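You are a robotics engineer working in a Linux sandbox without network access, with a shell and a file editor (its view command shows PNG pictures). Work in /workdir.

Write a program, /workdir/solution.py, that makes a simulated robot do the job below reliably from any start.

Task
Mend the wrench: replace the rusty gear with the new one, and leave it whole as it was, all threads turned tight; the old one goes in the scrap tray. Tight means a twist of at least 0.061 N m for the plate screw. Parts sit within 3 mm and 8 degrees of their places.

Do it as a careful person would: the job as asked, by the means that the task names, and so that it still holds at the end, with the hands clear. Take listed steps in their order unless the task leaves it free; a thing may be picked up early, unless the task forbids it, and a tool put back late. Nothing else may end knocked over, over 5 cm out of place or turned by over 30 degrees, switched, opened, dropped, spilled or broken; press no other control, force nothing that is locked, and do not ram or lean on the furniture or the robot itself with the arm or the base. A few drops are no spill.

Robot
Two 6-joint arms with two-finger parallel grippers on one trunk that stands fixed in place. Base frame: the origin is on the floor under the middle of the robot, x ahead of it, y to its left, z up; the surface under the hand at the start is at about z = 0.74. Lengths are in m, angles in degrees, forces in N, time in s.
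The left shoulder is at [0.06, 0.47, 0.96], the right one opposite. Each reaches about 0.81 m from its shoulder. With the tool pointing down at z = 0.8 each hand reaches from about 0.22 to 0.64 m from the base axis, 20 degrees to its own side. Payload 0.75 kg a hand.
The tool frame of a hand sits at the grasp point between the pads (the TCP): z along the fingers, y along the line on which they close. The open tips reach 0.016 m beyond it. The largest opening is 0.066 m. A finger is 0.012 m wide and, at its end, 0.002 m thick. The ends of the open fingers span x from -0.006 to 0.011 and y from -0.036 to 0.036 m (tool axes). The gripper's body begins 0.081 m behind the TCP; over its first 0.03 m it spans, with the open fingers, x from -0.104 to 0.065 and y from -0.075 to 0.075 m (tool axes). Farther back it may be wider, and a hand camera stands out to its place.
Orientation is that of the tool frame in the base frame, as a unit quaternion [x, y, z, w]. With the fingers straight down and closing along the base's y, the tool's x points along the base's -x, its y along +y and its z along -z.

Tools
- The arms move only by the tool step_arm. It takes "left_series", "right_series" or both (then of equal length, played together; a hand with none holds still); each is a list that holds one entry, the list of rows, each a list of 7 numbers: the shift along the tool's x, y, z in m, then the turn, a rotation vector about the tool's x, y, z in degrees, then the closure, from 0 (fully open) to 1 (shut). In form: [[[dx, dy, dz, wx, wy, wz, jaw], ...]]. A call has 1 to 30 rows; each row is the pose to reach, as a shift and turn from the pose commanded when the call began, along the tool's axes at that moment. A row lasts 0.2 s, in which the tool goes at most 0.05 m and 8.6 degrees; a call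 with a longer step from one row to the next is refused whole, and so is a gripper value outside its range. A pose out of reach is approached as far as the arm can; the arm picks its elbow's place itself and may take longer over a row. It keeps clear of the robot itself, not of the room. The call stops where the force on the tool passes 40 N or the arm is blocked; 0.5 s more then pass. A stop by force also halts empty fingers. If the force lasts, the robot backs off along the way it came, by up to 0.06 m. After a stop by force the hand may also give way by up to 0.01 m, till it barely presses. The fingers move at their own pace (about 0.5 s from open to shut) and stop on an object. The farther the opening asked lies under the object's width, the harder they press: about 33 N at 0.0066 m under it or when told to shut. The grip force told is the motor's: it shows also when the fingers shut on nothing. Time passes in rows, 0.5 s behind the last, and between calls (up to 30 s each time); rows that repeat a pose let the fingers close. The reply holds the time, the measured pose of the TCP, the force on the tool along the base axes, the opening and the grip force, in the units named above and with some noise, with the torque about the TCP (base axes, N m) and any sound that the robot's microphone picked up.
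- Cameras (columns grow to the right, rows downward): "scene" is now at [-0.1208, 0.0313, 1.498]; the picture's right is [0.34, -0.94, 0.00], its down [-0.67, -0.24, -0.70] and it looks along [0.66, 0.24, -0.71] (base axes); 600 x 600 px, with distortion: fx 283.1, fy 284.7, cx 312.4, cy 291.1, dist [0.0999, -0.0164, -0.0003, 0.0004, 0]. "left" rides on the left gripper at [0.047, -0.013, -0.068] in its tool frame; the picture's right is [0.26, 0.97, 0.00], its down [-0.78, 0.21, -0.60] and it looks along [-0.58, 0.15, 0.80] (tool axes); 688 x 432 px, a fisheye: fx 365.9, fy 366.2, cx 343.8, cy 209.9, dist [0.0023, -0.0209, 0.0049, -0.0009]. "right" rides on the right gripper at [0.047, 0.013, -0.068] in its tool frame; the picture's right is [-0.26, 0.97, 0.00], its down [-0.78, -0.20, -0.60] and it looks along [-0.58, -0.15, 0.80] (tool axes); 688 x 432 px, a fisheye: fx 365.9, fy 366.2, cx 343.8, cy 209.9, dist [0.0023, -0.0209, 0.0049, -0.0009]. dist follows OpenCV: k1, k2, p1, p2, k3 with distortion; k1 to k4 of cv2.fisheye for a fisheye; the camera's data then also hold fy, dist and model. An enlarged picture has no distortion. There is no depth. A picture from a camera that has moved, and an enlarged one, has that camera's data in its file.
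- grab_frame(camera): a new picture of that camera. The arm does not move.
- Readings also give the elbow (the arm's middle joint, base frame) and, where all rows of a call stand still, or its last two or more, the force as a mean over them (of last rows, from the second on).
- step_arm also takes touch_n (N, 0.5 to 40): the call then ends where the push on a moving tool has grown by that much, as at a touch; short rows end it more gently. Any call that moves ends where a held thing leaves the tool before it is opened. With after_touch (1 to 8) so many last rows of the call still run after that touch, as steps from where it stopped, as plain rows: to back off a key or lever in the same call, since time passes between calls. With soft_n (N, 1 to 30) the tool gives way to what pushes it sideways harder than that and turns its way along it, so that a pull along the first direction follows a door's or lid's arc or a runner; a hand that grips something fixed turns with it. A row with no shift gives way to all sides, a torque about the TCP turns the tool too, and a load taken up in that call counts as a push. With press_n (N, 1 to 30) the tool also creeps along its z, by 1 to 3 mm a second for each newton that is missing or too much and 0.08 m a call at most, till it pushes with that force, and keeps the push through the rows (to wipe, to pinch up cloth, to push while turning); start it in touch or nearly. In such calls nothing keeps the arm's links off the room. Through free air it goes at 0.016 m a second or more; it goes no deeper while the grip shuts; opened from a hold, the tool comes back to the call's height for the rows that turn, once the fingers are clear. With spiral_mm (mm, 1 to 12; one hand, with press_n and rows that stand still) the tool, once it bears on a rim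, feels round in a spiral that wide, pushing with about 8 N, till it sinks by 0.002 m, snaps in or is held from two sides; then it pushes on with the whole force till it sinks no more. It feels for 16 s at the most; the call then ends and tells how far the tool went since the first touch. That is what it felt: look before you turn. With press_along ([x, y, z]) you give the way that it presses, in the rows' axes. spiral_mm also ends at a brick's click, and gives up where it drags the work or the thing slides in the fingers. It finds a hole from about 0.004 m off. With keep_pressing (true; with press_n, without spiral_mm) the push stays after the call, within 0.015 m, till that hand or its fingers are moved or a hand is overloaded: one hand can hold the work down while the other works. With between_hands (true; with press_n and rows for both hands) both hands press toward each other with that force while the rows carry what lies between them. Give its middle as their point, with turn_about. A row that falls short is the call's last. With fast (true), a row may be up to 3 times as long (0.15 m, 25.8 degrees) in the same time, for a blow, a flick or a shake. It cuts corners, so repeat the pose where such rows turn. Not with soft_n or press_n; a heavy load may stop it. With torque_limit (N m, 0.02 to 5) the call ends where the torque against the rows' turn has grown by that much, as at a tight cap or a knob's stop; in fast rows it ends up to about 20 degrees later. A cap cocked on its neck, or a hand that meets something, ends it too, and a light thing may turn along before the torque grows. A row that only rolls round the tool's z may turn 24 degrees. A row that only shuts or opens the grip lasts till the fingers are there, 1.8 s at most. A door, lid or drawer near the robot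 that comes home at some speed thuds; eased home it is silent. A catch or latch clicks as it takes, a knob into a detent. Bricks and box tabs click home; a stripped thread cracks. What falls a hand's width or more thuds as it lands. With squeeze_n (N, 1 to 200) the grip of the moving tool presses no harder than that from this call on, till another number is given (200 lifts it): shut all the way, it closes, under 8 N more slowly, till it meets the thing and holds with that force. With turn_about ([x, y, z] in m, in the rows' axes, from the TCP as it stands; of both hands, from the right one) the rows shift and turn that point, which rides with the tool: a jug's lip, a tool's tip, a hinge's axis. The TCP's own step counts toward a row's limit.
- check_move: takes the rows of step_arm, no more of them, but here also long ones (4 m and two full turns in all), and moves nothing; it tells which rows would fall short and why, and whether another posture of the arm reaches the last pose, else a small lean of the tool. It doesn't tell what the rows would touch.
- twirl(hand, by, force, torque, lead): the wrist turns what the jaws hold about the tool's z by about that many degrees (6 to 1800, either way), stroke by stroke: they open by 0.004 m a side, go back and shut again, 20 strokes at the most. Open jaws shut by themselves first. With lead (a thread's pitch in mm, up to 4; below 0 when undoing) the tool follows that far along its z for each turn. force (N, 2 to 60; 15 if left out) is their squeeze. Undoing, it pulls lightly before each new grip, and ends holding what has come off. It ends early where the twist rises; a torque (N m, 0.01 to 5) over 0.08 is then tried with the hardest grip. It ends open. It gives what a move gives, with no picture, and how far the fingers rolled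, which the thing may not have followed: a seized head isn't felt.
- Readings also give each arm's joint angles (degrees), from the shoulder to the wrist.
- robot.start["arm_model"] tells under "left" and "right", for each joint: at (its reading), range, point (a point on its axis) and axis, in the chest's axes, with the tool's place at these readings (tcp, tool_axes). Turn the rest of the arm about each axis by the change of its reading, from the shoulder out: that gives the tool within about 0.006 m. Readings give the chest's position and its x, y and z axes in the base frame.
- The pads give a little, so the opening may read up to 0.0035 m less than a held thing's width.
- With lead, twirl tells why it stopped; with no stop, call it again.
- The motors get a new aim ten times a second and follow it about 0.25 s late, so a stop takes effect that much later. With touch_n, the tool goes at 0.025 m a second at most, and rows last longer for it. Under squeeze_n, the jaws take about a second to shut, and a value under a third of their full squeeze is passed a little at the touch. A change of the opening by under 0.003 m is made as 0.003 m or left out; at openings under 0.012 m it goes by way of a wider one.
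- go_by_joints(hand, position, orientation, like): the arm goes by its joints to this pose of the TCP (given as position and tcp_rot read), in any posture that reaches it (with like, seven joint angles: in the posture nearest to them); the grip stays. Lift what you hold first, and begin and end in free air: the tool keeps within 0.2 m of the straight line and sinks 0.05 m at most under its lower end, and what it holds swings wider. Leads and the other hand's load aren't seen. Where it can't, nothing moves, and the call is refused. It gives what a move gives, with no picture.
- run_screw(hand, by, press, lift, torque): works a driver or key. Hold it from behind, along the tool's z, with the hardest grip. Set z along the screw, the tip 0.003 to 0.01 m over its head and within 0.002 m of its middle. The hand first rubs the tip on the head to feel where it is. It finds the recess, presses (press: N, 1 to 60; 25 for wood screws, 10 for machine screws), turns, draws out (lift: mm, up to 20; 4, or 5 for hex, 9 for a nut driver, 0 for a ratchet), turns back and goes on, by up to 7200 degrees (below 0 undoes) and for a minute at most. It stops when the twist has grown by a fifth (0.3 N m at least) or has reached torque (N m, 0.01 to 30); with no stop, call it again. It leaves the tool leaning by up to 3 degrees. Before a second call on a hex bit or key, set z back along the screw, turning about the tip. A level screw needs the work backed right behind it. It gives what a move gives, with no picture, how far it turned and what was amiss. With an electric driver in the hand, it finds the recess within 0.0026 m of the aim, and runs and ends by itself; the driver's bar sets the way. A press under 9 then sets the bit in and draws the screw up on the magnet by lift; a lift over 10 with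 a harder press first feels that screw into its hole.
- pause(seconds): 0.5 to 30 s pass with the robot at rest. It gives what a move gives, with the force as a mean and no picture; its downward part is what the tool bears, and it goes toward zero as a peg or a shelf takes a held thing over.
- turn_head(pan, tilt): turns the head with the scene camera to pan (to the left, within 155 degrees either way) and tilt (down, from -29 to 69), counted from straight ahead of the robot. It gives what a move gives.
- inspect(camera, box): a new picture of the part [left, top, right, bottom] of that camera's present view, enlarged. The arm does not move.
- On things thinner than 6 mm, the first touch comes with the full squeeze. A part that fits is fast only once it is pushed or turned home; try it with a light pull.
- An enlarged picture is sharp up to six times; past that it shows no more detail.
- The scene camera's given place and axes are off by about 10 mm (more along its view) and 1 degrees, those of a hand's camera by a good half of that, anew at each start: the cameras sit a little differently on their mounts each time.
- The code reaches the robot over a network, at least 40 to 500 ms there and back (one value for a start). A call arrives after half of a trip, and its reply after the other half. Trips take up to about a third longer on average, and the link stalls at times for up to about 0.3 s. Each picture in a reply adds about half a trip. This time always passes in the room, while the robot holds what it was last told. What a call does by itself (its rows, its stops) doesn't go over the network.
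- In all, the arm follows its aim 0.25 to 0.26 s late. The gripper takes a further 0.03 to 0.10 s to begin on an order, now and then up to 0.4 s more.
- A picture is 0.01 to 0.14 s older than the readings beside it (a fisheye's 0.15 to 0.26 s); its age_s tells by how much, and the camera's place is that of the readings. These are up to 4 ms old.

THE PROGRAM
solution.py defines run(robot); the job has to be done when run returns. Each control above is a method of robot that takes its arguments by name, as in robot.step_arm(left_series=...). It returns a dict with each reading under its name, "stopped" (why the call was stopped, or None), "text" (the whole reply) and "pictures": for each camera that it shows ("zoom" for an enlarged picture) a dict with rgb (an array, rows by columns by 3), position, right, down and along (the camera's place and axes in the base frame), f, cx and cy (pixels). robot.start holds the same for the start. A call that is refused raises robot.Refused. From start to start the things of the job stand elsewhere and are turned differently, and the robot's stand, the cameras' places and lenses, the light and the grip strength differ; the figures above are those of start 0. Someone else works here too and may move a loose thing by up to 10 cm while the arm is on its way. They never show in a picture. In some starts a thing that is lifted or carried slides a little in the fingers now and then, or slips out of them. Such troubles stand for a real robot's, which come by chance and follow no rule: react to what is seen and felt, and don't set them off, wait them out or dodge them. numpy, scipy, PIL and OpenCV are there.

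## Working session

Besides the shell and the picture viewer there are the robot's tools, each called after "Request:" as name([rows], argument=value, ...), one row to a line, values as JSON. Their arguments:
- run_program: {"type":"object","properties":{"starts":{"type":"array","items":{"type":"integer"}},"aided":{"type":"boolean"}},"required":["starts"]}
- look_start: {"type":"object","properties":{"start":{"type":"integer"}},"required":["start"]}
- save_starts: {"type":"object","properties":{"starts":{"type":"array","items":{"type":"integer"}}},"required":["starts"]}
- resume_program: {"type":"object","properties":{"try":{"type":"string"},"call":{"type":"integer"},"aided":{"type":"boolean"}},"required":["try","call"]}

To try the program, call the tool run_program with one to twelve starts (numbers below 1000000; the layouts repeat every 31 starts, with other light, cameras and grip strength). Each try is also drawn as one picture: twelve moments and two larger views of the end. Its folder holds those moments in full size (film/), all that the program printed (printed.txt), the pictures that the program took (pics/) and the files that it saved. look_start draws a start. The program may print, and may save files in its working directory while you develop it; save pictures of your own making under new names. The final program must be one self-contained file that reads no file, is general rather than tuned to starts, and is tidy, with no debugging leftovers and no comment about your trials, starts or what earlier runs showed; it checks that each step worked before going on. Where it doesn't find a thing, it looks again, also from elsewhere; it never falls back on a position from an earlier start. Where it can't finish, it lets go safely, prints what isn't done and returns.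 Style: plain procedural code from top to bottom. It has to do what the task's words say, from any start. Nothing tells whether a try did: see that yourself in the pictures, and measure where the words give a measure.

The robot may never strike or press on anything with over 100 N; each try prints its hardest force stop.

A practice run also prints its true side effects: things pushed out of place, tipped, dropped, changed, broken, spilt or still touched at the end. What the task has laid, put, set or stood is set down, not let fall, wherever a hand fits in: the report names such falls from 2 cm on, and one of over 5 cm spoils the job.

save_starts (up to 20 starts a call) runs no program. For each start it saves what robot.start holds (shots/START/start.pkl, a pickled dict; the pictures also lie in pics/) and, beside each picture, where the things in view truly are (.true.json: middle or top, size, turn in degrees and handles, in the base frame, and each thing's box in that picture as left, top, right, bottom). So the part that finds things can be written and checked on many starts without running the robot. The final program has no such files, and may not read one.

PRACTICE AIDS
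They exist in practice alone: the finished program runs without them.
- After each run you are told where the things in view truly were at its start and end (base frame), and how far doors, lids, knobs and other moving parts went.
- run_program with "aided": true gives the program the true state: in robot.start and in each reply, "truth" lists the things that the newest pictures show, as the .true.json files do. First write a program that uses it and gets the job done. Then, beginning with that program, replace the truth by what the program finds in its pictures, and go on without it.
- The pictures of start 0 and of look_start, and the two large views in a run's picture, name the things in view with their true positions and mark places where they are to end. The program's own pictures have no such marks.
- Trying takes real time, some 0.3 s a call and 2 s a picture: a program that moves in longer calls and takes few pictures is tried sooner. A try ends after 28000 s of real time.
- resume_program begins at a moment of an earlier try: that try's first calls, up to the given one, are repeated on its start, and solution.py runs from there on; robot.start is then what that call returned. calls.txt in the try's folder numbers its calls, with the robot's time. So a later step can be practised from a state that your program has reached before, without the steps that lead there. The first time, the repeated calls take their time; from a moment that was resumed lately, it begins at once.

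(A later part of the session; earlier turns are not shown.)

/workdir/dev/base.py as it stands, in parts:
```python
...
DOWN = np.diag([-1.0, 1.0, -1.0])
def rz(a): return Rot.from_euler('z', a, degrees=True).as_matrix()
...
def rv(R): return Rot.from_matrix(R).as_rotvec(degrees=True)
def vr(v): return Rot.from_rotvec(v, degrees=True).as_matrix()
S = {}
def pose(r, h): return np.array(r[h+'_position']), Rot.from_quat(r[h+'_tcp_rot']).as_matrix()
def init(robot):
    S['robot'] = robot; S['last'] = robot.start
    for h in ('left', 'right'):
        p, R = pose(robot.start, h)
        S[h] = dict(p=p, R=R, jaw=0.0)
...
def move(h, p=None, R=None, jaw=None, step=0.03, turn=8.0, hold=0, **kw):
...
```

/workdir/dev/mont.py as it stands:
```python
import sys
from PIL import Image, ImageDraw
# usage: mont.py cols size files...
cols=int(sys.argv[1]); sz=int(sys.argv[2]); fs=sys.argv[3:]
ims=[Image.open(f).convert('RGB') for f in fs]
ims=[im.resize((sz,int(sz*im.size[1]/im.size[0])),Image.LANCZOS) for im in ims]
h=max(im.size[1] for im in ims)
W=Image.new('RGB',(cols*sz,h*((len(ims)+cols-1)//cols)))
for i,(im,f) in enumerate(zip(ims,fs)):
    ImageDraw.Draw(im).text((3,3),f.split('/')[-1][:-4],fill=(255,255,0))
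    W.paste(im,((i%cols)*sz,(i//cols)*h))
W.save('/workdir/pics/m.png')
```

View /workdir/pics/m.png

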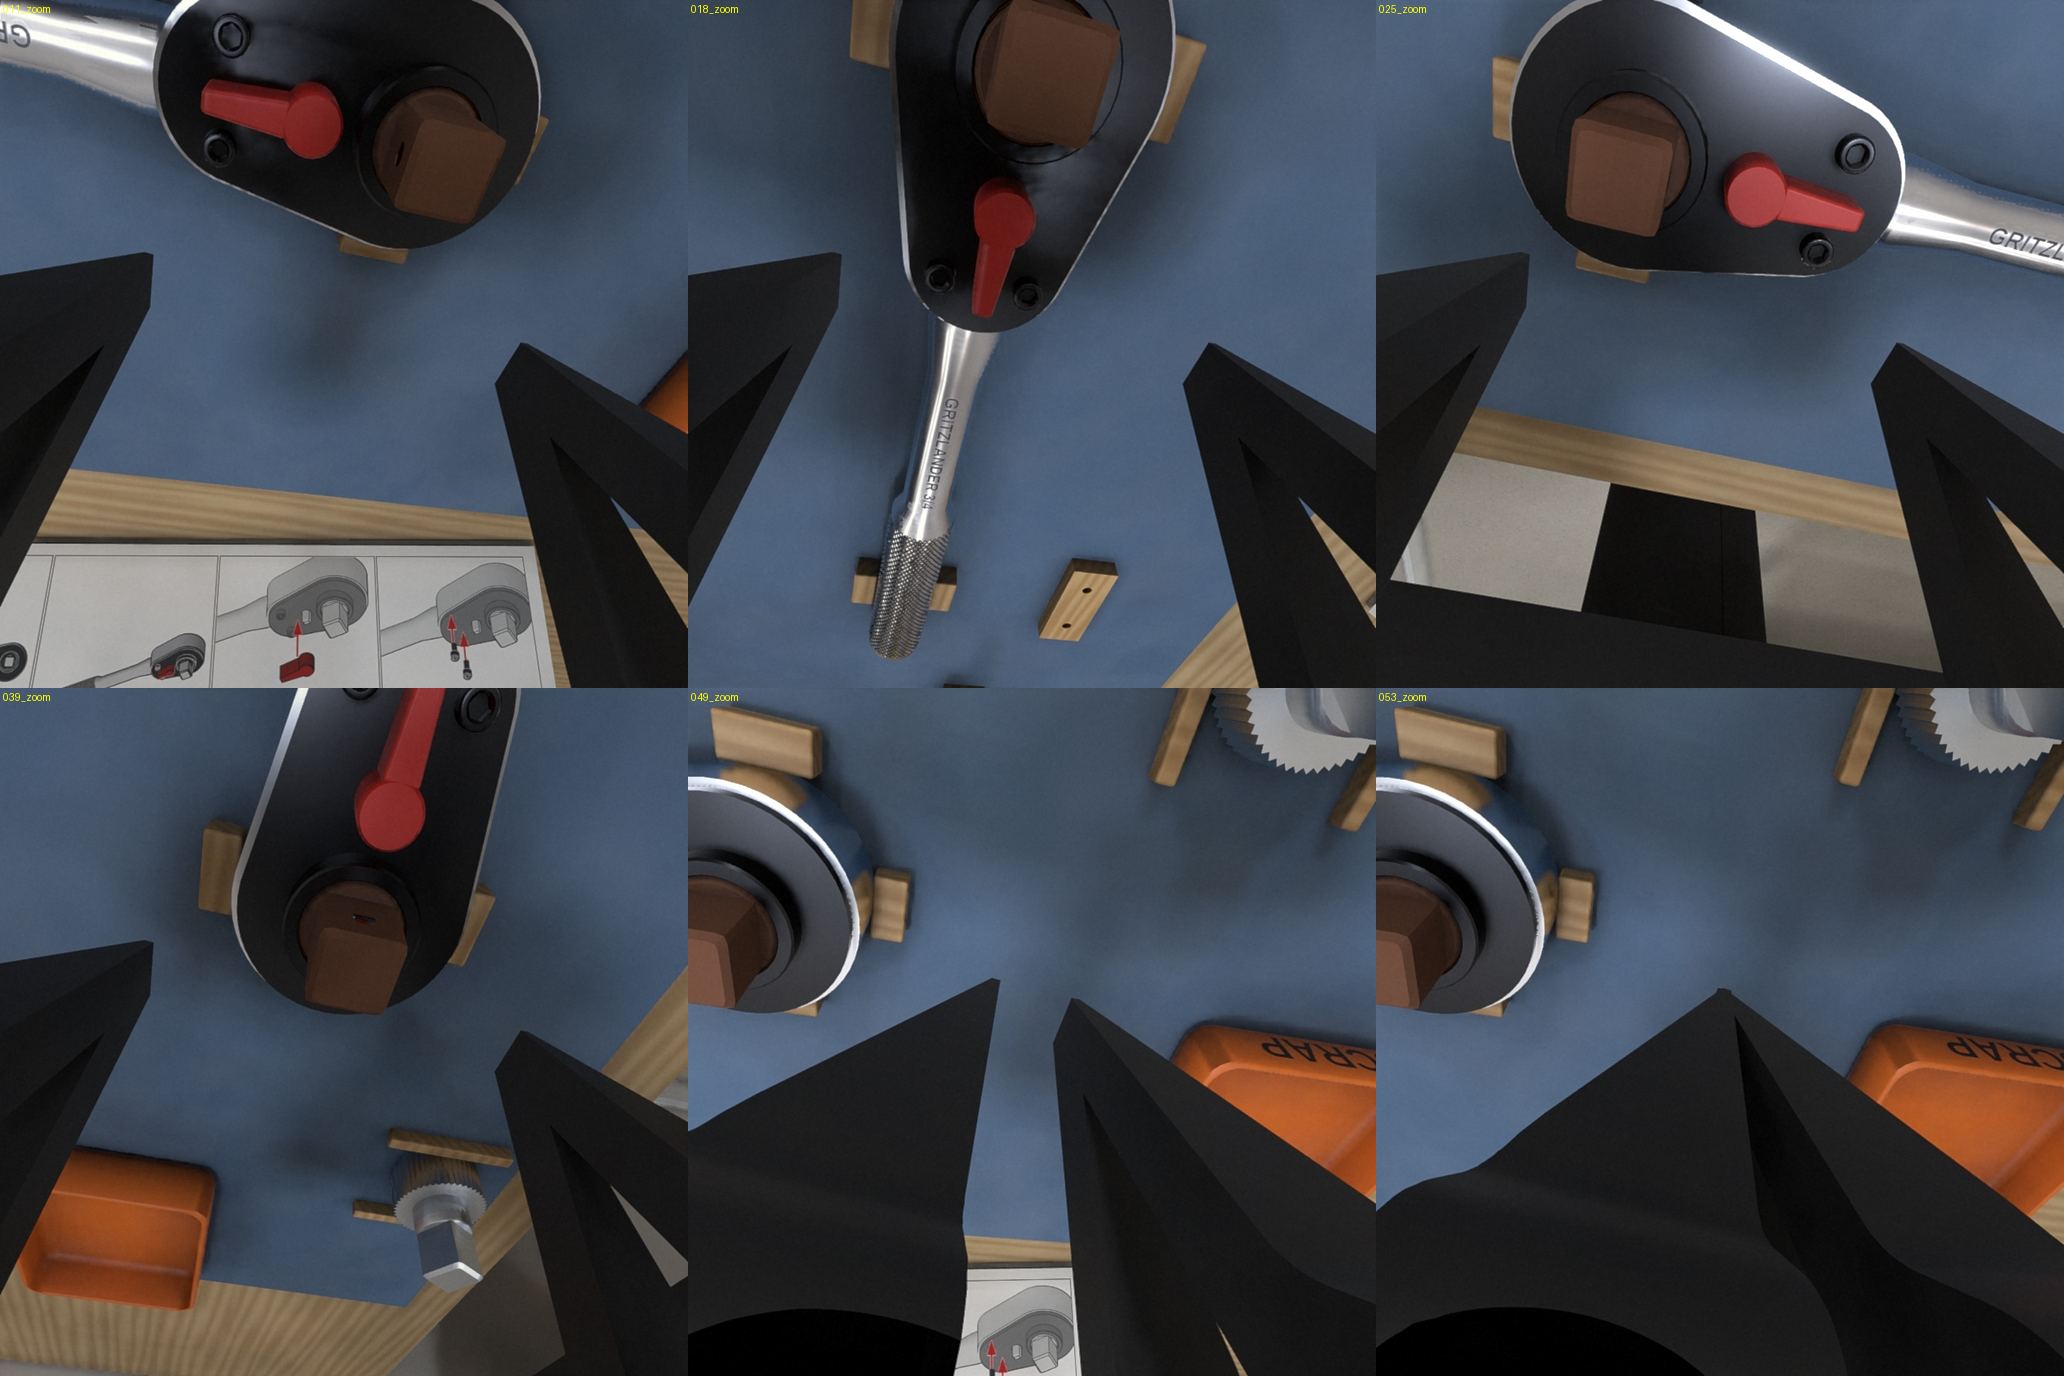

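```bash
cd /workdir/runs/004_start0/pics; python3 -c "
from PIL import Image
for n in ('004','006','007','008'): Image.open(n+'_zoom.png').rotate(180).save('/workdir/pics/l'+n+'.png')
"; cd /workdir/pics; python3 /workdir/dev/mont.py 2 688 l008.png l007.png l006.png l004.png
```

```text
(no output)
```

View /workdir/pics/m.png

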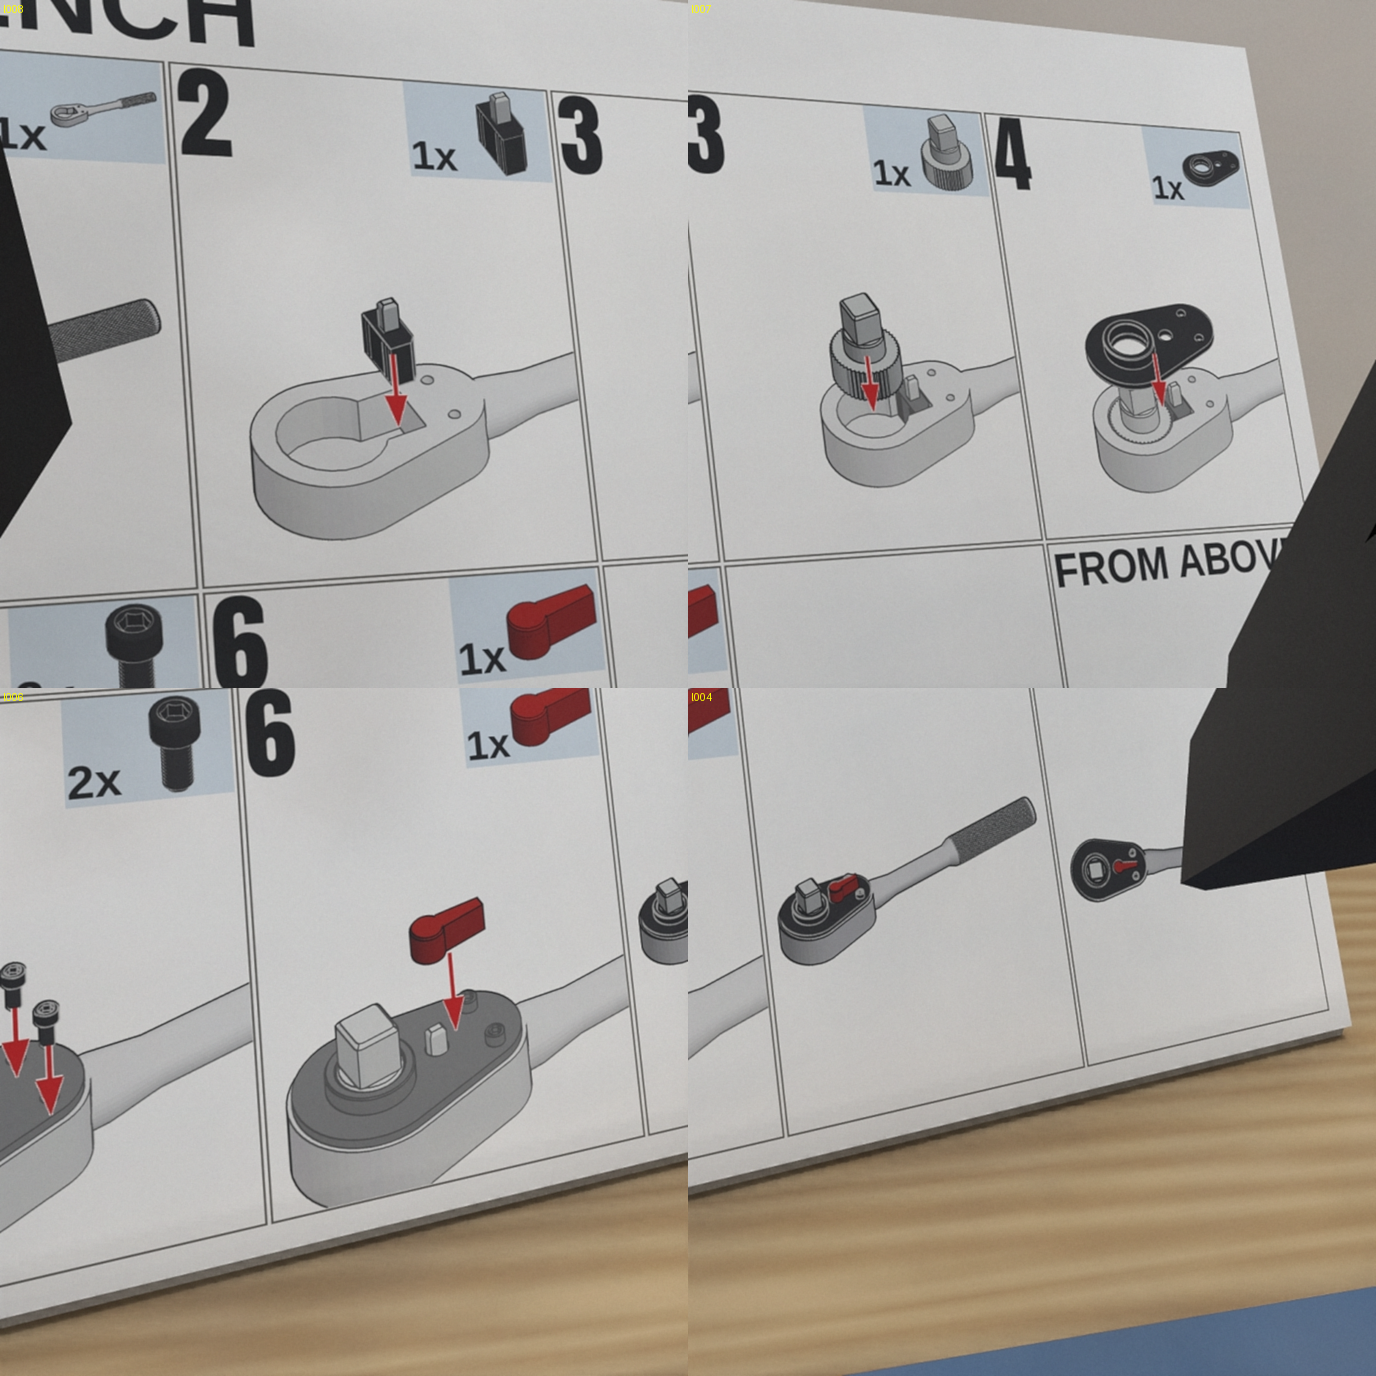

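```bash
cd /workdir; cat > dev/geo.py <<'EOF'
import sys; sys.path.insert(0,'/workdir/dev')
from base import *
def cam_of(pic):
    R=np.array([pic['right'],pic['down'],pic['along']]).T
    u,_,v=np.linalg.svd(R)
    return np.array(pic['position'],float),u@v
def proj(pic,X):
    X=np.asarray(X,float)
    z=X[...,2]
    m=pic.get('model')
    if m=='fisheye':
        r=np.hypot(X[...,0],X[...,1])+1e-12; th=np.arctan2(r,z); k=pic['dist']; t2=th*th
        s=th*(1+t2*(k[0]+t2*(k[1]+t2*(k[2]+t2*k[3]))))/r
        x,y=X[...,0]*s,X[...,1]*s
    else:
        z=np.maximum(z,1e-4)
        x,y=X[...,0]/z,X[...,1]/z
        if m=='radial':
            k=pic['dist']; r2=x*x+y*y; s=1+r2*(k[0]+r2*(k[1]+r2*k[4]))
            x,y=x*s+2*k[2]*x*y+k[3]*(r2+2*x*x),y*s+k[2]*(r2+2*y*y)+2*k[3]*x*y
    return np.stack([pic['f']*x+pic['cx'],pic.get('fy',pic['f'])*y+pic['cy']],-1)
def rectify(pic,c,R,z,x0,x1,y0,y1,res):
    xs=np.arange(x1,x0,-res); ys=np.arange(y1,y0,-res)
    P=np.stack(np.broadcast_arrays(xs[:,None],ys[None],z),-1)
    uv=proj(pic,(P-c)@R).astype(np.float32)
    return cv2.remap(pic['rgb'],uv[...,0],uv[...,1],cv2.INTER_CUBIC)
def circle(c,r,n=48):
    a=np.linspace(0,2*np.pi,n,endpoint=False)
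    return np.array(c)+r*np.stack([np.cos(a),np.sin(a),0*a],1)
def loadpic(f):
    d=json.load(open(f[:-4]+'.json')); d['rgb']=cv2.imread(f)[...,::-1].copy(); return d
def save(f,im): cv2.imwrite('/workdir/pics/'+f,im[...,::-1] if im.ndim==3 else im)
def tile(ims,cols):
    h=max(i.shape[0] for i in ims); w=max(i.shape[1] for i in ims)
    W=np.zeros((h*((len(ims)+cols-1)//cols),w*cols,3),np.uint8)
    for k,i in enumerate(ims):
        if i.ndim==2: i=np.dstack([i]*3)
        W[k//cols*h:k//cols*h+i.shape[0],k%cols*w:k%cols*w+i.shape[1]]=i
    return W
def dots(im,uv,col=(0,255,0),r=1):
    for u in uv:
        if np.all(np.abs(u)<5000): cv2.circle(im,(int(u[0]*16),int(u[1]*16)),int(r*16),col,-1,cv2.LINE_AA,4)
EOF
cat > dev/t1.py <<'EOF'
from geo import *
L=pickle.load(open('/workdir/runs/004_start0/log.pkl','rb'))
P=np.vstack([circle([.415,.088,.784],.03),circle([.403,.038,.789],.004,12),circle([.427,.038,.789],.004,12),circle([.415,.059,.797],.007,20),
  [[.61,y,.752] for y in np.arange(-.342,.378,.01)],[[.29,y,.752] for y in np.arange(-.342,.378,.01)],[[x,.378,.752] for x in np.arange(.29,.61,.01)],[[x,-.342,.752] for x in np.arange(.29,.61,.01)]])
ims=[]
for i in (5,9,13,21):
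    pic=L[i]['pic']; c,R=cam_of(pic); im=pic['rgb'].copy(); dots(im,proj(pic,(P-c)@R)); ims.append(im)
    p,T=pose(L[i]['read'],'left'); print(T.T@(c-p),rv(T.T@R))
save('m.png',tile(ims,2))
print({k:v for k,v in L[6]['pic'].items() if k!='rgb'})
print({k:v for k,v in L[5]['pic'].items() if k!='rgb'})
EOF
python3 dev/t1.py
```

```text
[ 0.0486 -0.0121 -0.069 ] [-31.0948 -23.9054  72.5005]
[ 0.0484 -0.0123 -0.0688] [-31.0619 -23.8512  72.5273]
[ 0.0487 -0.0118 -0.069 ] [-31.2021 -24.0895  72.4712]
[ 0.0486 -0.0116 -0.069 ] [-31.1623 -24.0615  72.5912]
{'position': array([0.3885, 0.0537, 0.9311]), 'right': array([-0.2553,  0.9669,  0.0064]), 'down': array([0.7769, 0.2012, 0.5966]), 'along': array([ 0.5756,  0.1573, -0.8025]), 'f': 482.1, 'cx': 307.9, 'cy': 366.1, 'age_s': 0.185}
{'position': array([0.3885, 0.0537, 0.9311]), 'right': array([-0.2553,  0.9669,  0.0064]), 'down': array([0.7769, 0.2012, 0.5966]), 'along': array([ 0.5756,  0.1573, -0.8025]), 'f': 365.9, 'cx': 343.8, 'cy': 209.9, 'fy': 366.2, 'dist': array([ 0.0023, -0.0209,  0.0049, -0.0009]), 'model': 'fisheye', 'age_s': 0.187}
```

View /workdir/pics/m.png

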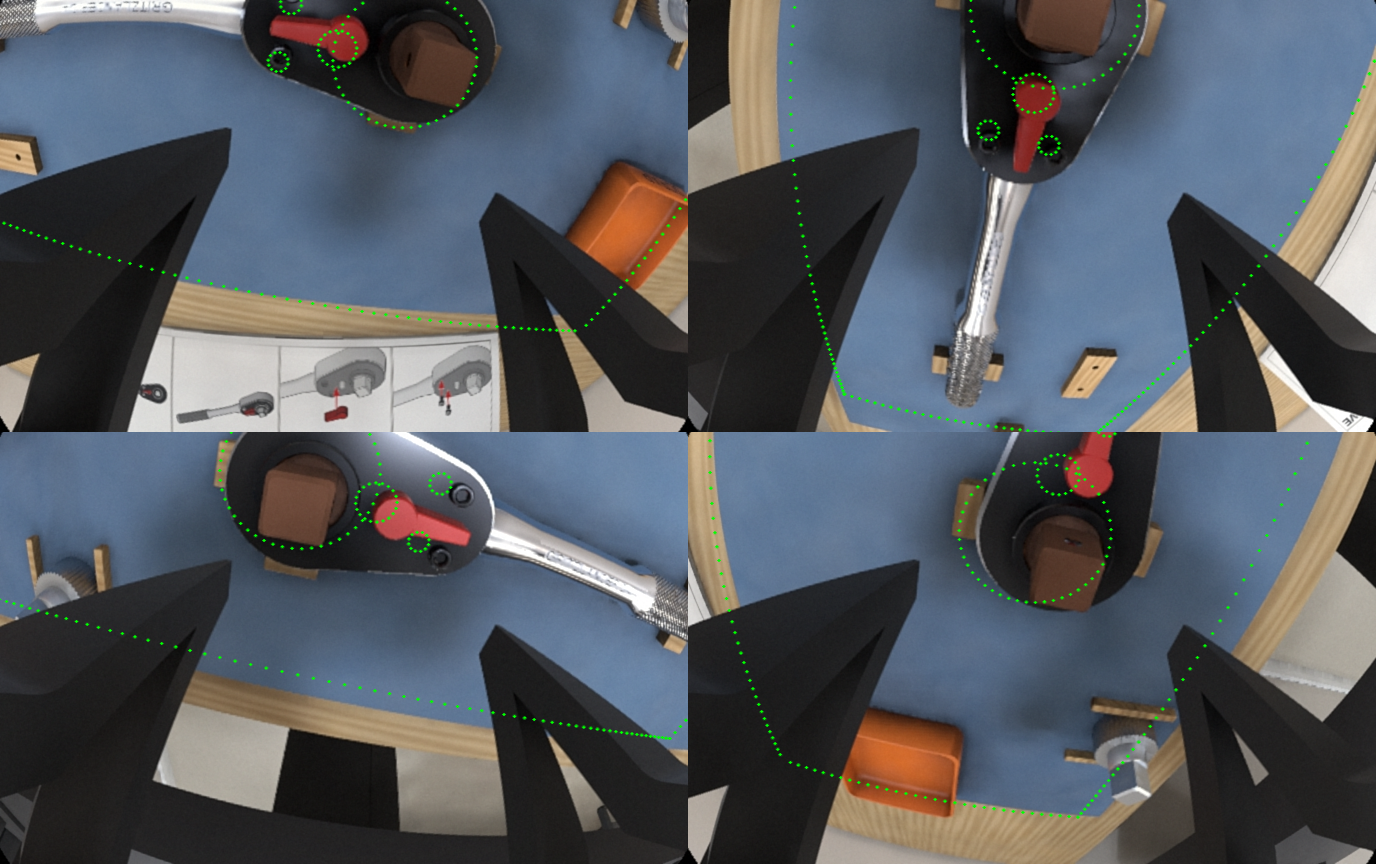

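```bash
cd /workdir; cat > dev/kin.py <<'EOF'
J = [0, 1, 3, 4, 5, 6]
def arm_model(start, h):
    m = start['arm_model'][h]; o = np.array([0, 0, 0.96])
    ax = np.array(m['axis'])[J]
    u, _, v = np.linalg.svd(np.array(m['tool_axes']).T)
    return dict(at=np.array(m['at'])[J], pt=np.array(m['point'])[J]+o, ax=ax/np.linalg.norm(ax, axis=1)[:, None], p=np.array(m['tcp'])+o, R=u@v, range=np.array(m['range'])[J])
def fk(m, q, jac=False):
    R = np.eye(3); t = np.zeros(3); A = []; P = []
    Rs = Rot.from_rotvec(m['ax']*np.radians(q-m['at'])[:, None]).as_matrix()
    for i in range(6):
        A.append(R@m['ax'][i]); P.append(R@m['pt'][i]+t)
        t = t+R@(m['pt'][i]-Rs[i]@m['pt'][i]); R = R@Rs[i]
    p = R@m['p']+t
    if jac:
        A = np.array(A); return p, R@m['R'], np.vstack([np.cross(A, p-np.array(P)).T, A.T])
    return p, R@m['R']
def ik(m, p, R, q):
    q = np.array(q, float)
    for _ in range(60):
        a, B, Jm = fk(m, q, True)
        e = np.r_[p-a, np.radians(rv(R@B.T))]
        if np.abs(e).max() < 1e-7: break
        d = np.degrees(np.linalg.solve(Jm.T@Jm+1e-8*np.eye(6), Jm.T@e))
        q = np.clip(q+d*min(1, 15/np.abs(d).max()), m['range'][:, 0], m['range'][:, 1])
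    return q
EOF
sed -n '/^def cam_of/,/^def rectify/p' dev/geo.py | head -n -1 > dev/projpart.py
cat > dev/e1.py <<'EOF'
LOG=[]
def snap(robot, h, box=None):
    r = robot.grab_frame(camera=h) if box is None else robot.inspect(camera=h, box=[int(b) for b in box])
    pic = r['pictures'][h if box is None else 'zoom']
    LOG.append(dict(pic=pic, cam=h, box=box, read={k:v for k,v in S['last'].items() if k not in('pictures','truth')}, cmd=dict(S['left'])))
    return pic
def zoom(robot,h,pic,P,half):
    c,R=cam_of(pic); u=proj(pic,(np.array(P)-c)@R); H,W=pic['rgb'].shape[:2]
    u=np.clip(u,half,[W-half,H-half])
    return snap(robot,h,[u[0]-half,u[1]-half,u[0]+half,u[1]+half])
def run(robot):
    init(robot)
    X=[t for t in robot.start['truth'] if t['name']=='rusty gear'][0]['centre'][0]
    move('right', [0.25, -0.47, 1.0], DOWN)
    move('left', [0.25, 0.47, 1.0], DOWN)
    robot.turn_head(pan=0,tilt=52)
    pic=snap(robot,'scene')
    zoom(robot,'scene',pic,[X+.035,.018,.752],150)
    for y in (.27,.07,-.2): zoom(robot,'scene',pic,[X+.02,y,.752],50)
    rng=np.random.default_rng(0)
    for yaw,z,y,dx in [(0,.93,.2,0),(-45,.93,.15,0),(-90,.93,.1,0),(-90,.85,.24,-.08),(0,.85,.24,-.08),(0,.85,.15,.08),(0,.84,.06,0),(-45,.84,.06,0),(-90,.84,.06,0),(-135,.84,.06,0),(-180,.84,.06,0),(-180,.90,.06,0),(-90,.86,.02,0),(-45,.86,.02,0),(0,.90,.06,0),(45,.84,.06,0),(90,.84,.06,0),(90,.90,.06,0)]:
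        R = rz(yaw)@DOWN
        r=move('left', np.array([X+dx, y, z])+R[:,0]*(z-.83)*.3, R, hold=2)
        pic=snap(robot,'left')
        zoom(robot,'left',pic,[X+dx,max(y,.07),.784],170)
        if z<.845:
            zoom(robot,'left',pic,[X,.045,.784],60)
    m=arm_model(robot.start,'left')
    r=move('left',[X,.06,.86],DOWN)
    q0=ik(m,S['left']['p'],S['left']['R'],np.array(r['left_joint angles'])[J])
    ID=[]
    for j in range(6):
        for d in [1.5,1.55,1.6,1.65,1.7,1.8,1.9,1.5,1.1,.7,.5,.3,.1,-.1,-.3,-.35,-.4,-.45,-.5,-1,-1,1,0]:
            q=q0.copy(); q[j]+=d
            r=move('left',*fk(m,q)); ID.append((j,d,q,{k:v for k,v in r.items() if k not in('pictures','truth')}))
    pickle.dump(LOG, open('log.pkl','wb'))
    pickle.dump((m,ID), open('id.pkl','wb'))
    print('.'*2500)
EOF
cat dev/base.py dev/kin.py dev/projpart.py dev/e1.py > solution.py
```

```text
(no output)
```

Request:
run_program(starts=[0,1,3], aided=true)

```text
start 0: the program ran to its end; ended at 194 s after 208 calls; force stops 0; side effects: none; picture: runs/005_start0/film.png
truly, at the start (base frame, m): gear middle [0.333, 0.223, 0.779], turned 147.0 degrees; ratchet cover plate middle [0.415, 0.07, 0.786], turned -90.0 degrees; plate screw middle [0.403, 0.038, 0.78], turned -90.0 degrees; plate screw middle [0.427, 0.038, 0.78], turned -90.0 degrees; red reversing lever middle [0.415, 0.05, 0.791], turned -90.0 degrees; rusty gear middle [0.415, 0.088, 0.785], turned -90.0 degrees; scrap tray top [0.49, 0.303, 0.756], turned -90.0 degrees; wrench body middle [0.415, -0.031, 0.766], turned -90.0 degrees; yellow t-handle hex key middle [0.47, -0.277, 0.811], turned -90.0 degrees; blue work board middle [0.45, 0.018, 0.767], turned -90.0 degrees; scrap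 tray middle [0.49, 0.303, 0.766], turned -90.0 degrees
truly, at the end (base frame, m): gear middle [0.333, 0.223, 0.779], turned 147.0 degrees; ratchet cover plate middle [0.415, 0.07, 0.786], turned -90.0 degrees; plate screw middle [0.403, 0.038, 0.78], turned -90.0 degrees; plate screw middle [0.427, 0.038, 0.78], turned -90.0 degrees; red reversing lever middle [0.415, 0.05, 0.791], turned -90.0 degrees; rusty gear middle [0.415, 0.088, 0.785], turned -90.0 degrees; scrap tray top [0.49, 0.303, 0.756], turned -90.0 degrees; wrench body middle [0.415, -0.031, 0.766], turned -90.0 degrees; blue work board middle [0.45, 0.018, 0.767], turned -90.0 degrees; scrap tray middle [0.49, 0.303, 0.766], turned -90.0 degrees; yellow t-handle hex key middle [0.47, -0.277, 0.811], turned -90.0 degrees; wrench leaflet middle [0.773, 0.076, 0.873], turned -82.0 degrees
......................................................................................................................................................................................................................................................................................................................................................................................................................................................................................................................................................................................................................................................................................................................................................................................................................................................................................................................................................................................................................................................................................................................................................................................................................................................................................................................................................................................................................................................................................................................................................................................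.............................................................................................................................................................................................................................................................................................................................................................................................................................................................................................................................................................................................................................................................................................................................................................................................................................................................................................................................................................................................................

start 1: the program ran to its end; ended at 193 s after 208 calls; force stops 0; side effects: none; picture: runs/005_start1/film.png
truly, at the start (base frame, m): gear middle [0.458, 0.058, 0.779], turned 154.0 degrees; ratchet cover plate middle [0.365, 0.07, 0.786], turned -90.0 degrees; plate screw middle [0.353, 0.038, 0.78], turned -90.0 degrees; plate screw middle [0.377, 0.038, 0.78], turned -90.0 degrees; red reversing lever middle [0.365, 0.05, 0.791], turned -90.0 degrees; rusty gear middle [0.365, 0.088, 0.785], turned -90.0 degrees; scrap tray top [0.44, 0.303, 0.756], turned -90.0 degrees; wrench body middle [0.365, -0.031, 0.766], turned -90.0 degrees; blue work board middle [0.4, 0.018, 0.767], turned -90.0 degrees; scrap tray middle [0.44, 0.303, 0.766], turned -90.0 degrees; yellow t-handle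 hex key middle [0.42, -0.277, 0.811], turned -90.0 degrees; wrench leaflet middle [0.74, 0.138, 0.873], turned -96.0 degrees
truly, at the end (base frame, m): gear middle [0.458, 0.058, 0.779], turned 154.0 degrees; ratchet cover plate middle [0.365, 0.07, 0.786], turned -90.0 degrees; plate screw middle [0.353, 0.038, 0.78], turned -90.0 degrees; plate screw middle [0.377, 0.038, 0.78], turned -90.0 degrees; red reversing lever middle [0.365, 0.05, 0.791], turned -90.0 degrees; rusty gear middle [0.365, 0.088, 0.785], turned -90.0 degrees; scrap tray top [0.44, 0.303, 0.756], turned -90.0 degrees; wrench body middle [0.365, -0.031, 0.766], turned -90.0 degrees; blue work board middle [0.4, 0.018, 0.767], turned -90.0 degrees; scrap tray middle [0.44, 0.303, 0.766], turned -90.0 degrees; yellow t-handle hex key middle [0.42, -0.277, 0.811], turned -90.0 degrees; wrench leaflet middle [0.74, 0.138, 0.873], turned -96.0 degrees
..................................................................................................................................................................................................................................................................................................................................................................................................................................................................................................................................................................................................................................................................................................................................................................................................................................................................................................................................................................................................................................................................................................................................................................................................................................................................................................................................................................................................................................................................................................................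.................................................................................................................................................................................................................................................................................................................................................................................................................................................................................................................................................................................................................................................................................................................................................................................................................................................................................................................................................................................................................................................................................

start 3: the program ran to its end; ended at 230 s after 208 calls; force stops 0; side effects: none; picture: runs/005_start3/film.png
truly, at the start (base frame, m): gear middle [0.324, 0.042, 0.779], turned 132.0 degrees; ratchet cover plate middle [0.415, 0.07, 0.786], turned -90.0 degrees; plate screw middle [0.403, 0.038, 0.78], turned -90.0 degrees; plate screw middle [0.427, 0.038, 0.78], turned -90.0 degrees; red reversing lever middle [0.415, 0.05, 0.791], turned -90.0 degrees; rusty gear middle [0.415, 0.088, 0.785], turned -90.0 degrees; scrap tray top [0.49, 0.303, 0.756], turned -90.0 degrees; wrench body middle [0.415, -0.031, 0.766], turned -90.0 degrees; blue work board middle [0.45, 0.018, 0.767], turned -90.0 degrees; yellow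 t-handle hex key middle [0.47, -0.277, 0.811], turned -90.0 degrees; scrap tray middle [0.49, 0.303, 0.766], turned -90.0 degrees; wrench leaflet middle [0.747, -0.021, 0.873], turned -84.0 degrees
truly, at the end (base frame, m): gear middle [0.324, 0.042, 0.779], turned 132.0 degrees; ratchet cover plate middle [0.415, 0.07, 0.786], turned -90.0 degrees; plate screw middle [0.403, 0.038, 0.78], turned -90.0 degrees; plate screw middle [0.427, 0.038, 0.78], turned -90.0 degrees; red reversing lever middle [0.415, 0.05, 0.791], turned -90.0 degrees; rusty gear middle [0.415, 0.088, 0.785], turned -90.0 degrees; scrap tray top [0.49, 0.303, 0.756], turned -90.0 degrees; wrench body middle [0.415, -0.031, 0.766], turned -90.0 degrees; blue work board middle [0.45, 0.018, 0.767], turned -90.0 degrees; scrap tray middle [0.49, 0.303, 0.766], turned -90.0 degrees; yellow t-handle hex key middle [0.47, -0.277, 0.811], turned -90.0 degrees; wrench leaflet middle [0.747, -0.021, 0.873], turned -84.0 degrees
......................................................................................................................................................................................................................................................................................................................................................................................................................................................................................................................................................................................................................................................................................................................................................................................................................................................................................................................................................................................................................................................................................................................................................................................................................................................................................................................................................................................................................................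.............................................................................................................................................................................................................................................................................................................................................................................................................................................................................................................................................................................................................................................................................................................................................................................................................................................................................................................................................................................................................................................................................................................................................................
```

```bash
cd /workdir; ls runs/
```

```text
003_start0
004_start0
005_start0
005_start1
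005_start3
```

```bash
cd /workdir; python3 -c "import matplotlib" ; cat > dev/t2.py <<'EOF'
from geo import *
exec(open('/workdir/dev/kin.py').read())
for s in (0,1):
    m,ID=pickle.load(open(f'/workdir/runs/005_start{s}/id.pkl','rb'))
    q0=ID[-1][2]
    print(q0)
    if s==0: print('cmd ',' '.join('%5.2f'%d for j,d,q,r in ID if j==0))
    for jj in range(6):
        out=[];o2=[]
        for j,d,q,r in ID:
            if j!=jj: continue
            p,R=pose(r,'left'); qq=ik(m,p,R,q)
            out.append((qq-q0)[j]); o2.append((np.array(r['left_joint angles'])[J]-q0)[j])
        print(jj,'ik',' '.join('%5.2f'%x for x in out)); print(jj,'jr',' '.join('%5.2f'%x for x in o2))
        if jj==1: print('z   ',' '.join('%5.1f'%((r['left_position'][2]-.86)*1000) for j,d,q,r in ID if j==jj))
    e=np.array([fk(m,np.array(r['left_joint angles'])[J])[0]-r['left_position'] for j,d,q,r in ID])*1000
    print(e.mean(0),e.std(0))
L=pickle.load(open('/workdir/runs/005_start1/log.pkl','rb'))
save('m.png',tile([L[i]['pic']['rgb'] for i in (1,2,3,4)],2))
print([(i,l['box'] and int(l['box'][2]-l['box'][0])) for i,l in enumerate(L)])
EOF
python3 dev/t2.py
```

```text
[49.1045 44.1551 60.1128  0.0378 75.7628 49.0517]
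cmd   1.50  1.55  1.60  1.65  1.70  1.80  1.90  1.50  1.10  0.70  0.50  0.30  0.10 -0.10 -0.30 -0.35 -0.40 -0.45 -0.50 -1.00 -1.00  1.00  0.00
0 ik  1.15  1.20  1.20  1.26  1.30  1.48  1.46  1.46  1.38  0.95  0.80  0.52  0.27  0.10  0.06 -0.09 -0.09 -0.09 -0.18 -0.86 -0.89  0.76  0.18
0 jr  1.10  1.20  1.20  1.20  1.30  1.50  1.50  1.50  1.40  0.90  0.80  0.50  0.30  0.10  0.10 -0.10 -0.10 -0.10 -0.20 -0.90 -0.90  0.80  0.20
1 ik  1.46  1.48  1.56  1.50  1.61  2.00  2.10  2.07  2.06  2.09  2.06  2.07  1.99  1.60  1.53  1.33  1.24  1.24  1.17  1.08  1.06  1.19  1.25
1 jr  1.44  1.54  1.54  1.54  1.64  1.94  2.04  2.04  2.04  2.04  2.04  2.04  1.94  1.64  1.54  1.24  1.24  1.24  1.24  1.14  1.14  1.14  1.24
z    -11.0 -11.9 -12.0 -12.1 -13.5 -15.9 -17.1 -15.0 -15.3 -15.3 -15.3 -15.3 -14.2 -11.6 -10.4  -8.1  -8.1  -8.1  -8.1  -6.4  -6.4  -7.0  -7.4
2 ik  0.67  0.58  0.68  0.65  0.76  0.76  1.29  1.19  0.92  0.65 -0.30 -0.36 -0.20 -0.28 -0.69 -0.70 -0.85 -0.87 -0.90 -1.38 -1.42  0.60  0.14
2 jr  0.69  0.69  0.69  0.69  0.89  0.89  1.29  1.29  0.89  0.49 -0.21 -0.21 -0.11 -0.31 -0.71 -0.71 -0.91 -0.91 -0.91 -1.21 -1.41  0.69  0.29
3 ik  0.98  1.06  1.30  1.37  1.37  1.37  1.37  1.37  0.94  0.61  0.52  0.11  0.11 -0.31 -0.31 -0.31 -0.31 -0.31 -0.74 -1.07 -1.07  0.50 -0.34
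3 jr  0.96  0.96  1.36  1.36  1.36  1.36  1.36  1.36  0.96  0.56  0.56  0.16  0.16 -0.34 -0.34 -0.34 -0.34 -0.34 -0.74 -1.14 -1.14  0.36 -0.24
4 ik  2.15  2.13  2.13  2.13  2.13  1.78  2.41  2.21  1.42  1.44  1.27  1.28  1.42  0.69  0.74  0.18  0.24  0.39  0.39 -0.36 -0.45  1.54  0.62
4 jr  2.04  2.04  2.04  2.04  2.04  1.84  2.44  2.14  1.44  1.34  1.14  1.14  1.34  0.74  0.64  0.24  0.34  0.34  0.34 -0.46 -0.56  1.54  0.64
5 ik  1.29  1.29  1.29  1.29  1.29  1.55  1.65  1.69  1.21  1.22  0.75  0.75  0.57  0.49  0.06  0.06  0.06  0.06  0.06 -0.57 -0.58  0.63  0.65
5 jr  1.15  1.15  1.15  1.15  1.15  1.55  1.65  1.65  1.25  1.25  0.75  0.75  0.45  0.35  0.15  0.05  0.05  0.05  0.05 -0.55 -0.65  0.65  0.65
[-0.3012 -0.1605 -0.1622] [0.1973 0.1863 0.2797]
[53.3402 37.3176 72.7085  0.0455 70.0043 53.2822]
0 ik  1.28  1.29  1.29  1.29  1.35  1.48  1.51  1.51  1.44  1.05  0.82  0.72  0.43  0.40  0.08  0.09 -0.08 -0.08 -0.08 -0.83 -0.83  0.74  0.44
0 jr  1.36  1.36  1.36  1.36  1.36  1.46  1.46  1.46  1.46  1.06  0.86  0.76  0.46  0.46  0.16  0.16 -0.04 -0.04 -0.04 -0.84 -0.84  0.76  0.46
1 ik  1.38  1.51  1.46  1.46  1.46  1.51  1.63  1.62  1.58  1.56  1.53  1.54  1.60  1.35  1.16  1.23  1.23  1.13  0.93  0.46  0.45  0.83  0.81
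1 jr  1.48  1.58  1.58  1.58  1.58  1.58  1.58  1.58  1.58  1.58  1.58  1.58  1.58  1.28  1.18  1.18  1.18  1.08  0.98  0.48  0.48  0.78  0.78
z    -11.3 -12.0 -12.0 -12.0 -12.0 -12.0 -12.4 -12.4 -12.4 -12.4 -12.4 -12.3 -12.3 -10.1  -9.0  -9.0  -9.0  -8.2  -6.9  -2.7  -2.2  -5.1  -5.2
2 ik  0.61  0.76  0.77  0.77  0.77  1.24  1.27  1.19  0.98  0.65  0.50  0.07 -0.03 -0.11 -0.24 -0.77 -0.77 -0.58 -0.65 -0.81 -0.84  0.31  0.36
2 jr  0.49  0.79  0.79  0.79  0.79  1.19  1.19  1.19  0.99  0.59  0.59  0.09 -0.01 -0.01 -0.31 -0.61 -0.61 -0.61 -0.61 -0.81 -0.81  0.29  0.39
3 ik  0.69  0.86  0.86  0.86  0.86  1.11  1.11  0.94  0.77  0.57  0.06 -0.11 -0.36 -0.36 -0.60 -0.60 -0.60 -0.77 -0.77 -1.34 -1.34  0.06 -0.24
3 jr  0.65  0.85  0.85  0.85  0.85  1.15  1.15  0.95  0.75  0.45  0.15 -0.15 -0.35 -0.35 -0.55 -0.55 -0.55 -0.75 -0.75 -1.35 -1.45  0.05 -0.35
4 ik  1.54  1.95  1.95  1.95  1.95  1.95  1.89  1.98  1.82  1.55  1.06  0.81  0.70  0.53  0.53 -0.33 -0.32 -0.32 -0.32 -0.54 -0.69  1.14  0.87
4 jr  1.50  1.90  1.90  1.90  1.90  1.90  1.80  1.90  1.80  1.50  1.10  0.80  0.80  0.40  0.40 -0.20 -0.20 -0.20 -0.20 -0.70 -0.80  1.20  0.70
5 ik  1.49  1.58  1.58  1.59  1.59  1.59  1.59  1.59  1.51  1.41  1.30  0.77  0.77  0.31  0.31  0.31  0.31 -0.01  0.12 -0.45 -0.45  1.04  0.70
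5 jr  1.52  1.52  1.52  1.62  1.62  1.62  1.62  1.62  1.52  1.32  1.22  0.92  0.82  0.32  0.32  0.32  0.32  0.02  0.02 -0.38 -0.38  1.02  0.62
[-0.2592 -0.1448 -0.0791] [0.223  0.2149 0.1713]
[(0, None), (1, 300), (2, 100), (3, 100), (4, 100), (5, None), (6, 340), (7, None), (8, 340), (9, None), (10, 340), (11, None), (12, 340), (13, None), (14, 340), (15, None), (16, 340), (17, None), (18, 340), (19, 120), (20, None), (21, 340), (22, 120), (23, None), (24, 340), (25, 120), (26, None), (27, 340), (28, 120), (29, None), (30, 340), (31, 120), (32, None), (33, 340), (34, None), (35, 340), (36, None), (37, 340), (38, None), (39, 340), (40, None), (41, 340), (42, 120), (43, None), (44, 340), (45, 120), (46, None), (47, 340)]Traceback (most recent call last):
  File "<string>", line 1, in <module>
    import matplotlib
ModuleNotFoundError: No module named 'matplotlib'
```

View /workdir/pics/m.png

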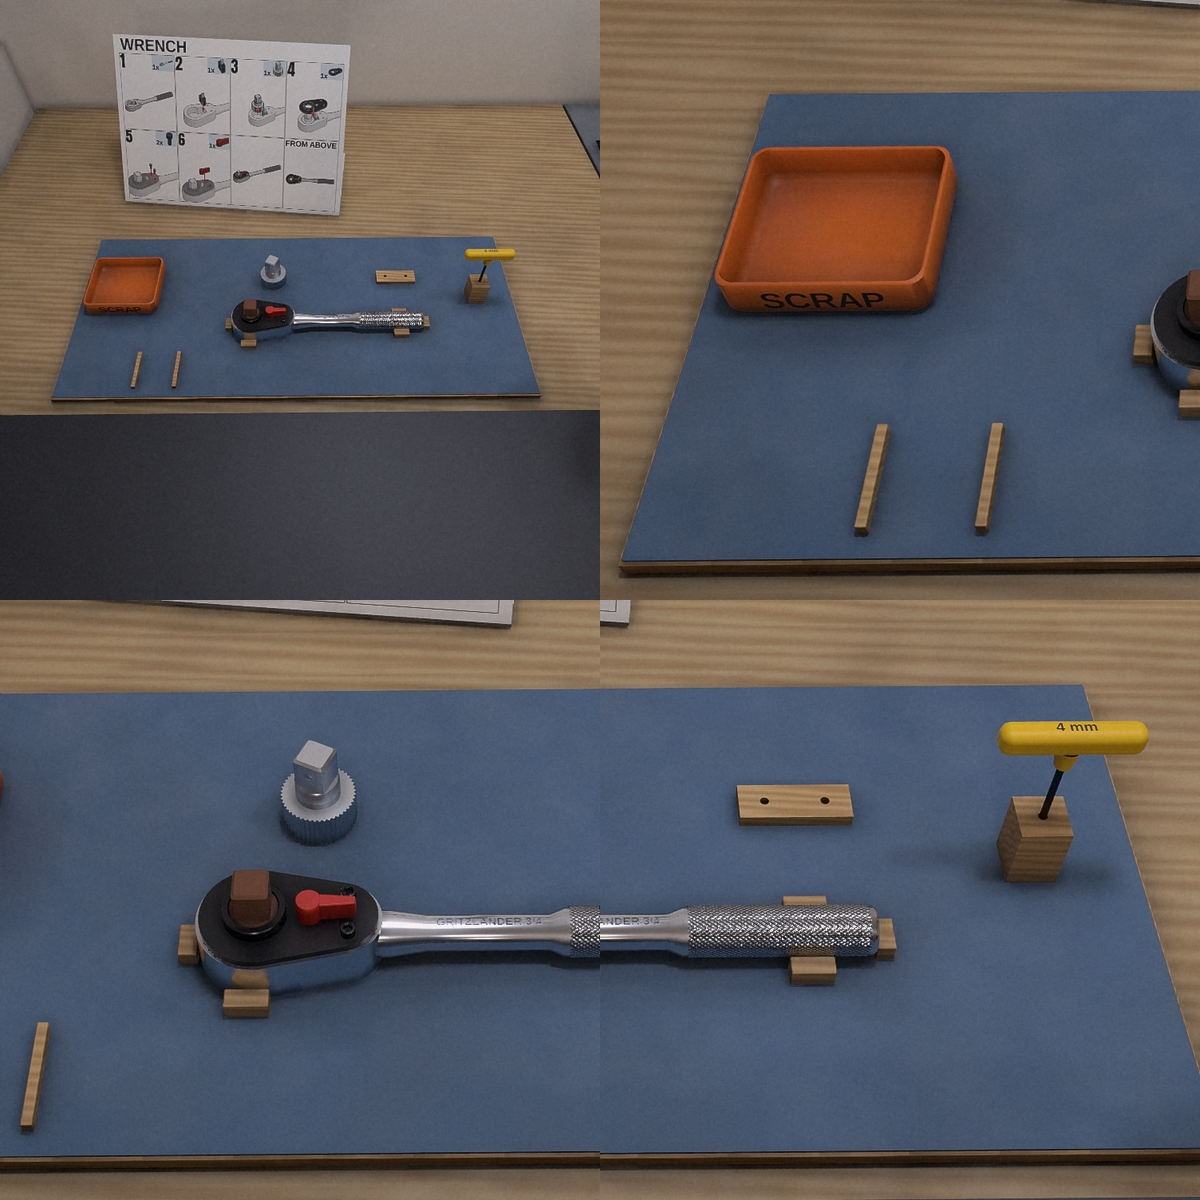

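```bash
cd /workdir; cat > dev/t3.py <<'EOF'
from geo import *
from scipy.optimize import least_squares
L=pickle.load(open('/workdir/runs/005_start1/log.pkl','rb'))
pic=L[1]['pic']; c,R=cam_of(pic)
P=np.array([[.56,.378,.752],[.56,-.342,.752],[.24,-.342,.752],[.24,.378,.752]]); U=np.array([(101,239),(494,237),(539,394),(52,396)])
f=lambda x: np.r_[(proj(pic,(P-c-x[:3])@(vr(x[3:])@R))-U).ravel(),x[:3]/.02]
s=least_squares(f,np.zeros(6)); print(s.x,s.fun)
c=c+s.x[:3]; R=vr(s.x[3:])@R
def grid(im,x1,y1,res):
    im=np.clip(im*1.6,0,255).astype(np.uint8)
    for k in range(-50,50):
        v=int(round((x1-(.365+k*.01))/res)); u=int(round((y1-(.088+k*.01))/res))
        if 0<=v<im.shape[0]: im[v,::3]=255; cv2.putText(im,str(k*10),(0,v),0,.35,(255,255,0))
        if 0<=u<im.shape[1]: im[::3,u]=255; cv2.putText(im,str(k),(u,10),0,.35,(255,255,0))
    return im
ims=[grid(rectify(L[2]['pic'],c,R,.758,.24,.44,.15,.3,.0003),.44,.3,.0003),grid(rectify(L[3]['pic'],c,R,.760,.28,.48,.0,.15,.0003),.48,.15,.0003),grid(rectify(L[4]['pic'],c,R,.760,.28,.48,-.22,-.07,.0003),.48,-.07,.0003)]
save('m.png',tile(ims,3))
L=pickle.load(open('/workdir/runs/005_start3/log.pkl','rb'))
g=lambda im:(255*(im/255.)**.6).astype(np.uint8)
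save('m2.png',tile([g(L[i]['pic']['rgb']) for i in (19,25,31,24,30,44)],3))
EOF
python3 dev/t3.py
```

```text
[-0.0087 -0.0021 -0.0031  0.0243 -1.0455 -0.349 ] [ 1.5732 -0.8791 -1.3875 -0.4812  0.5259  0.3516 -0.6671  0.7672 -0.4371 -0.1073 -0.1556]
```

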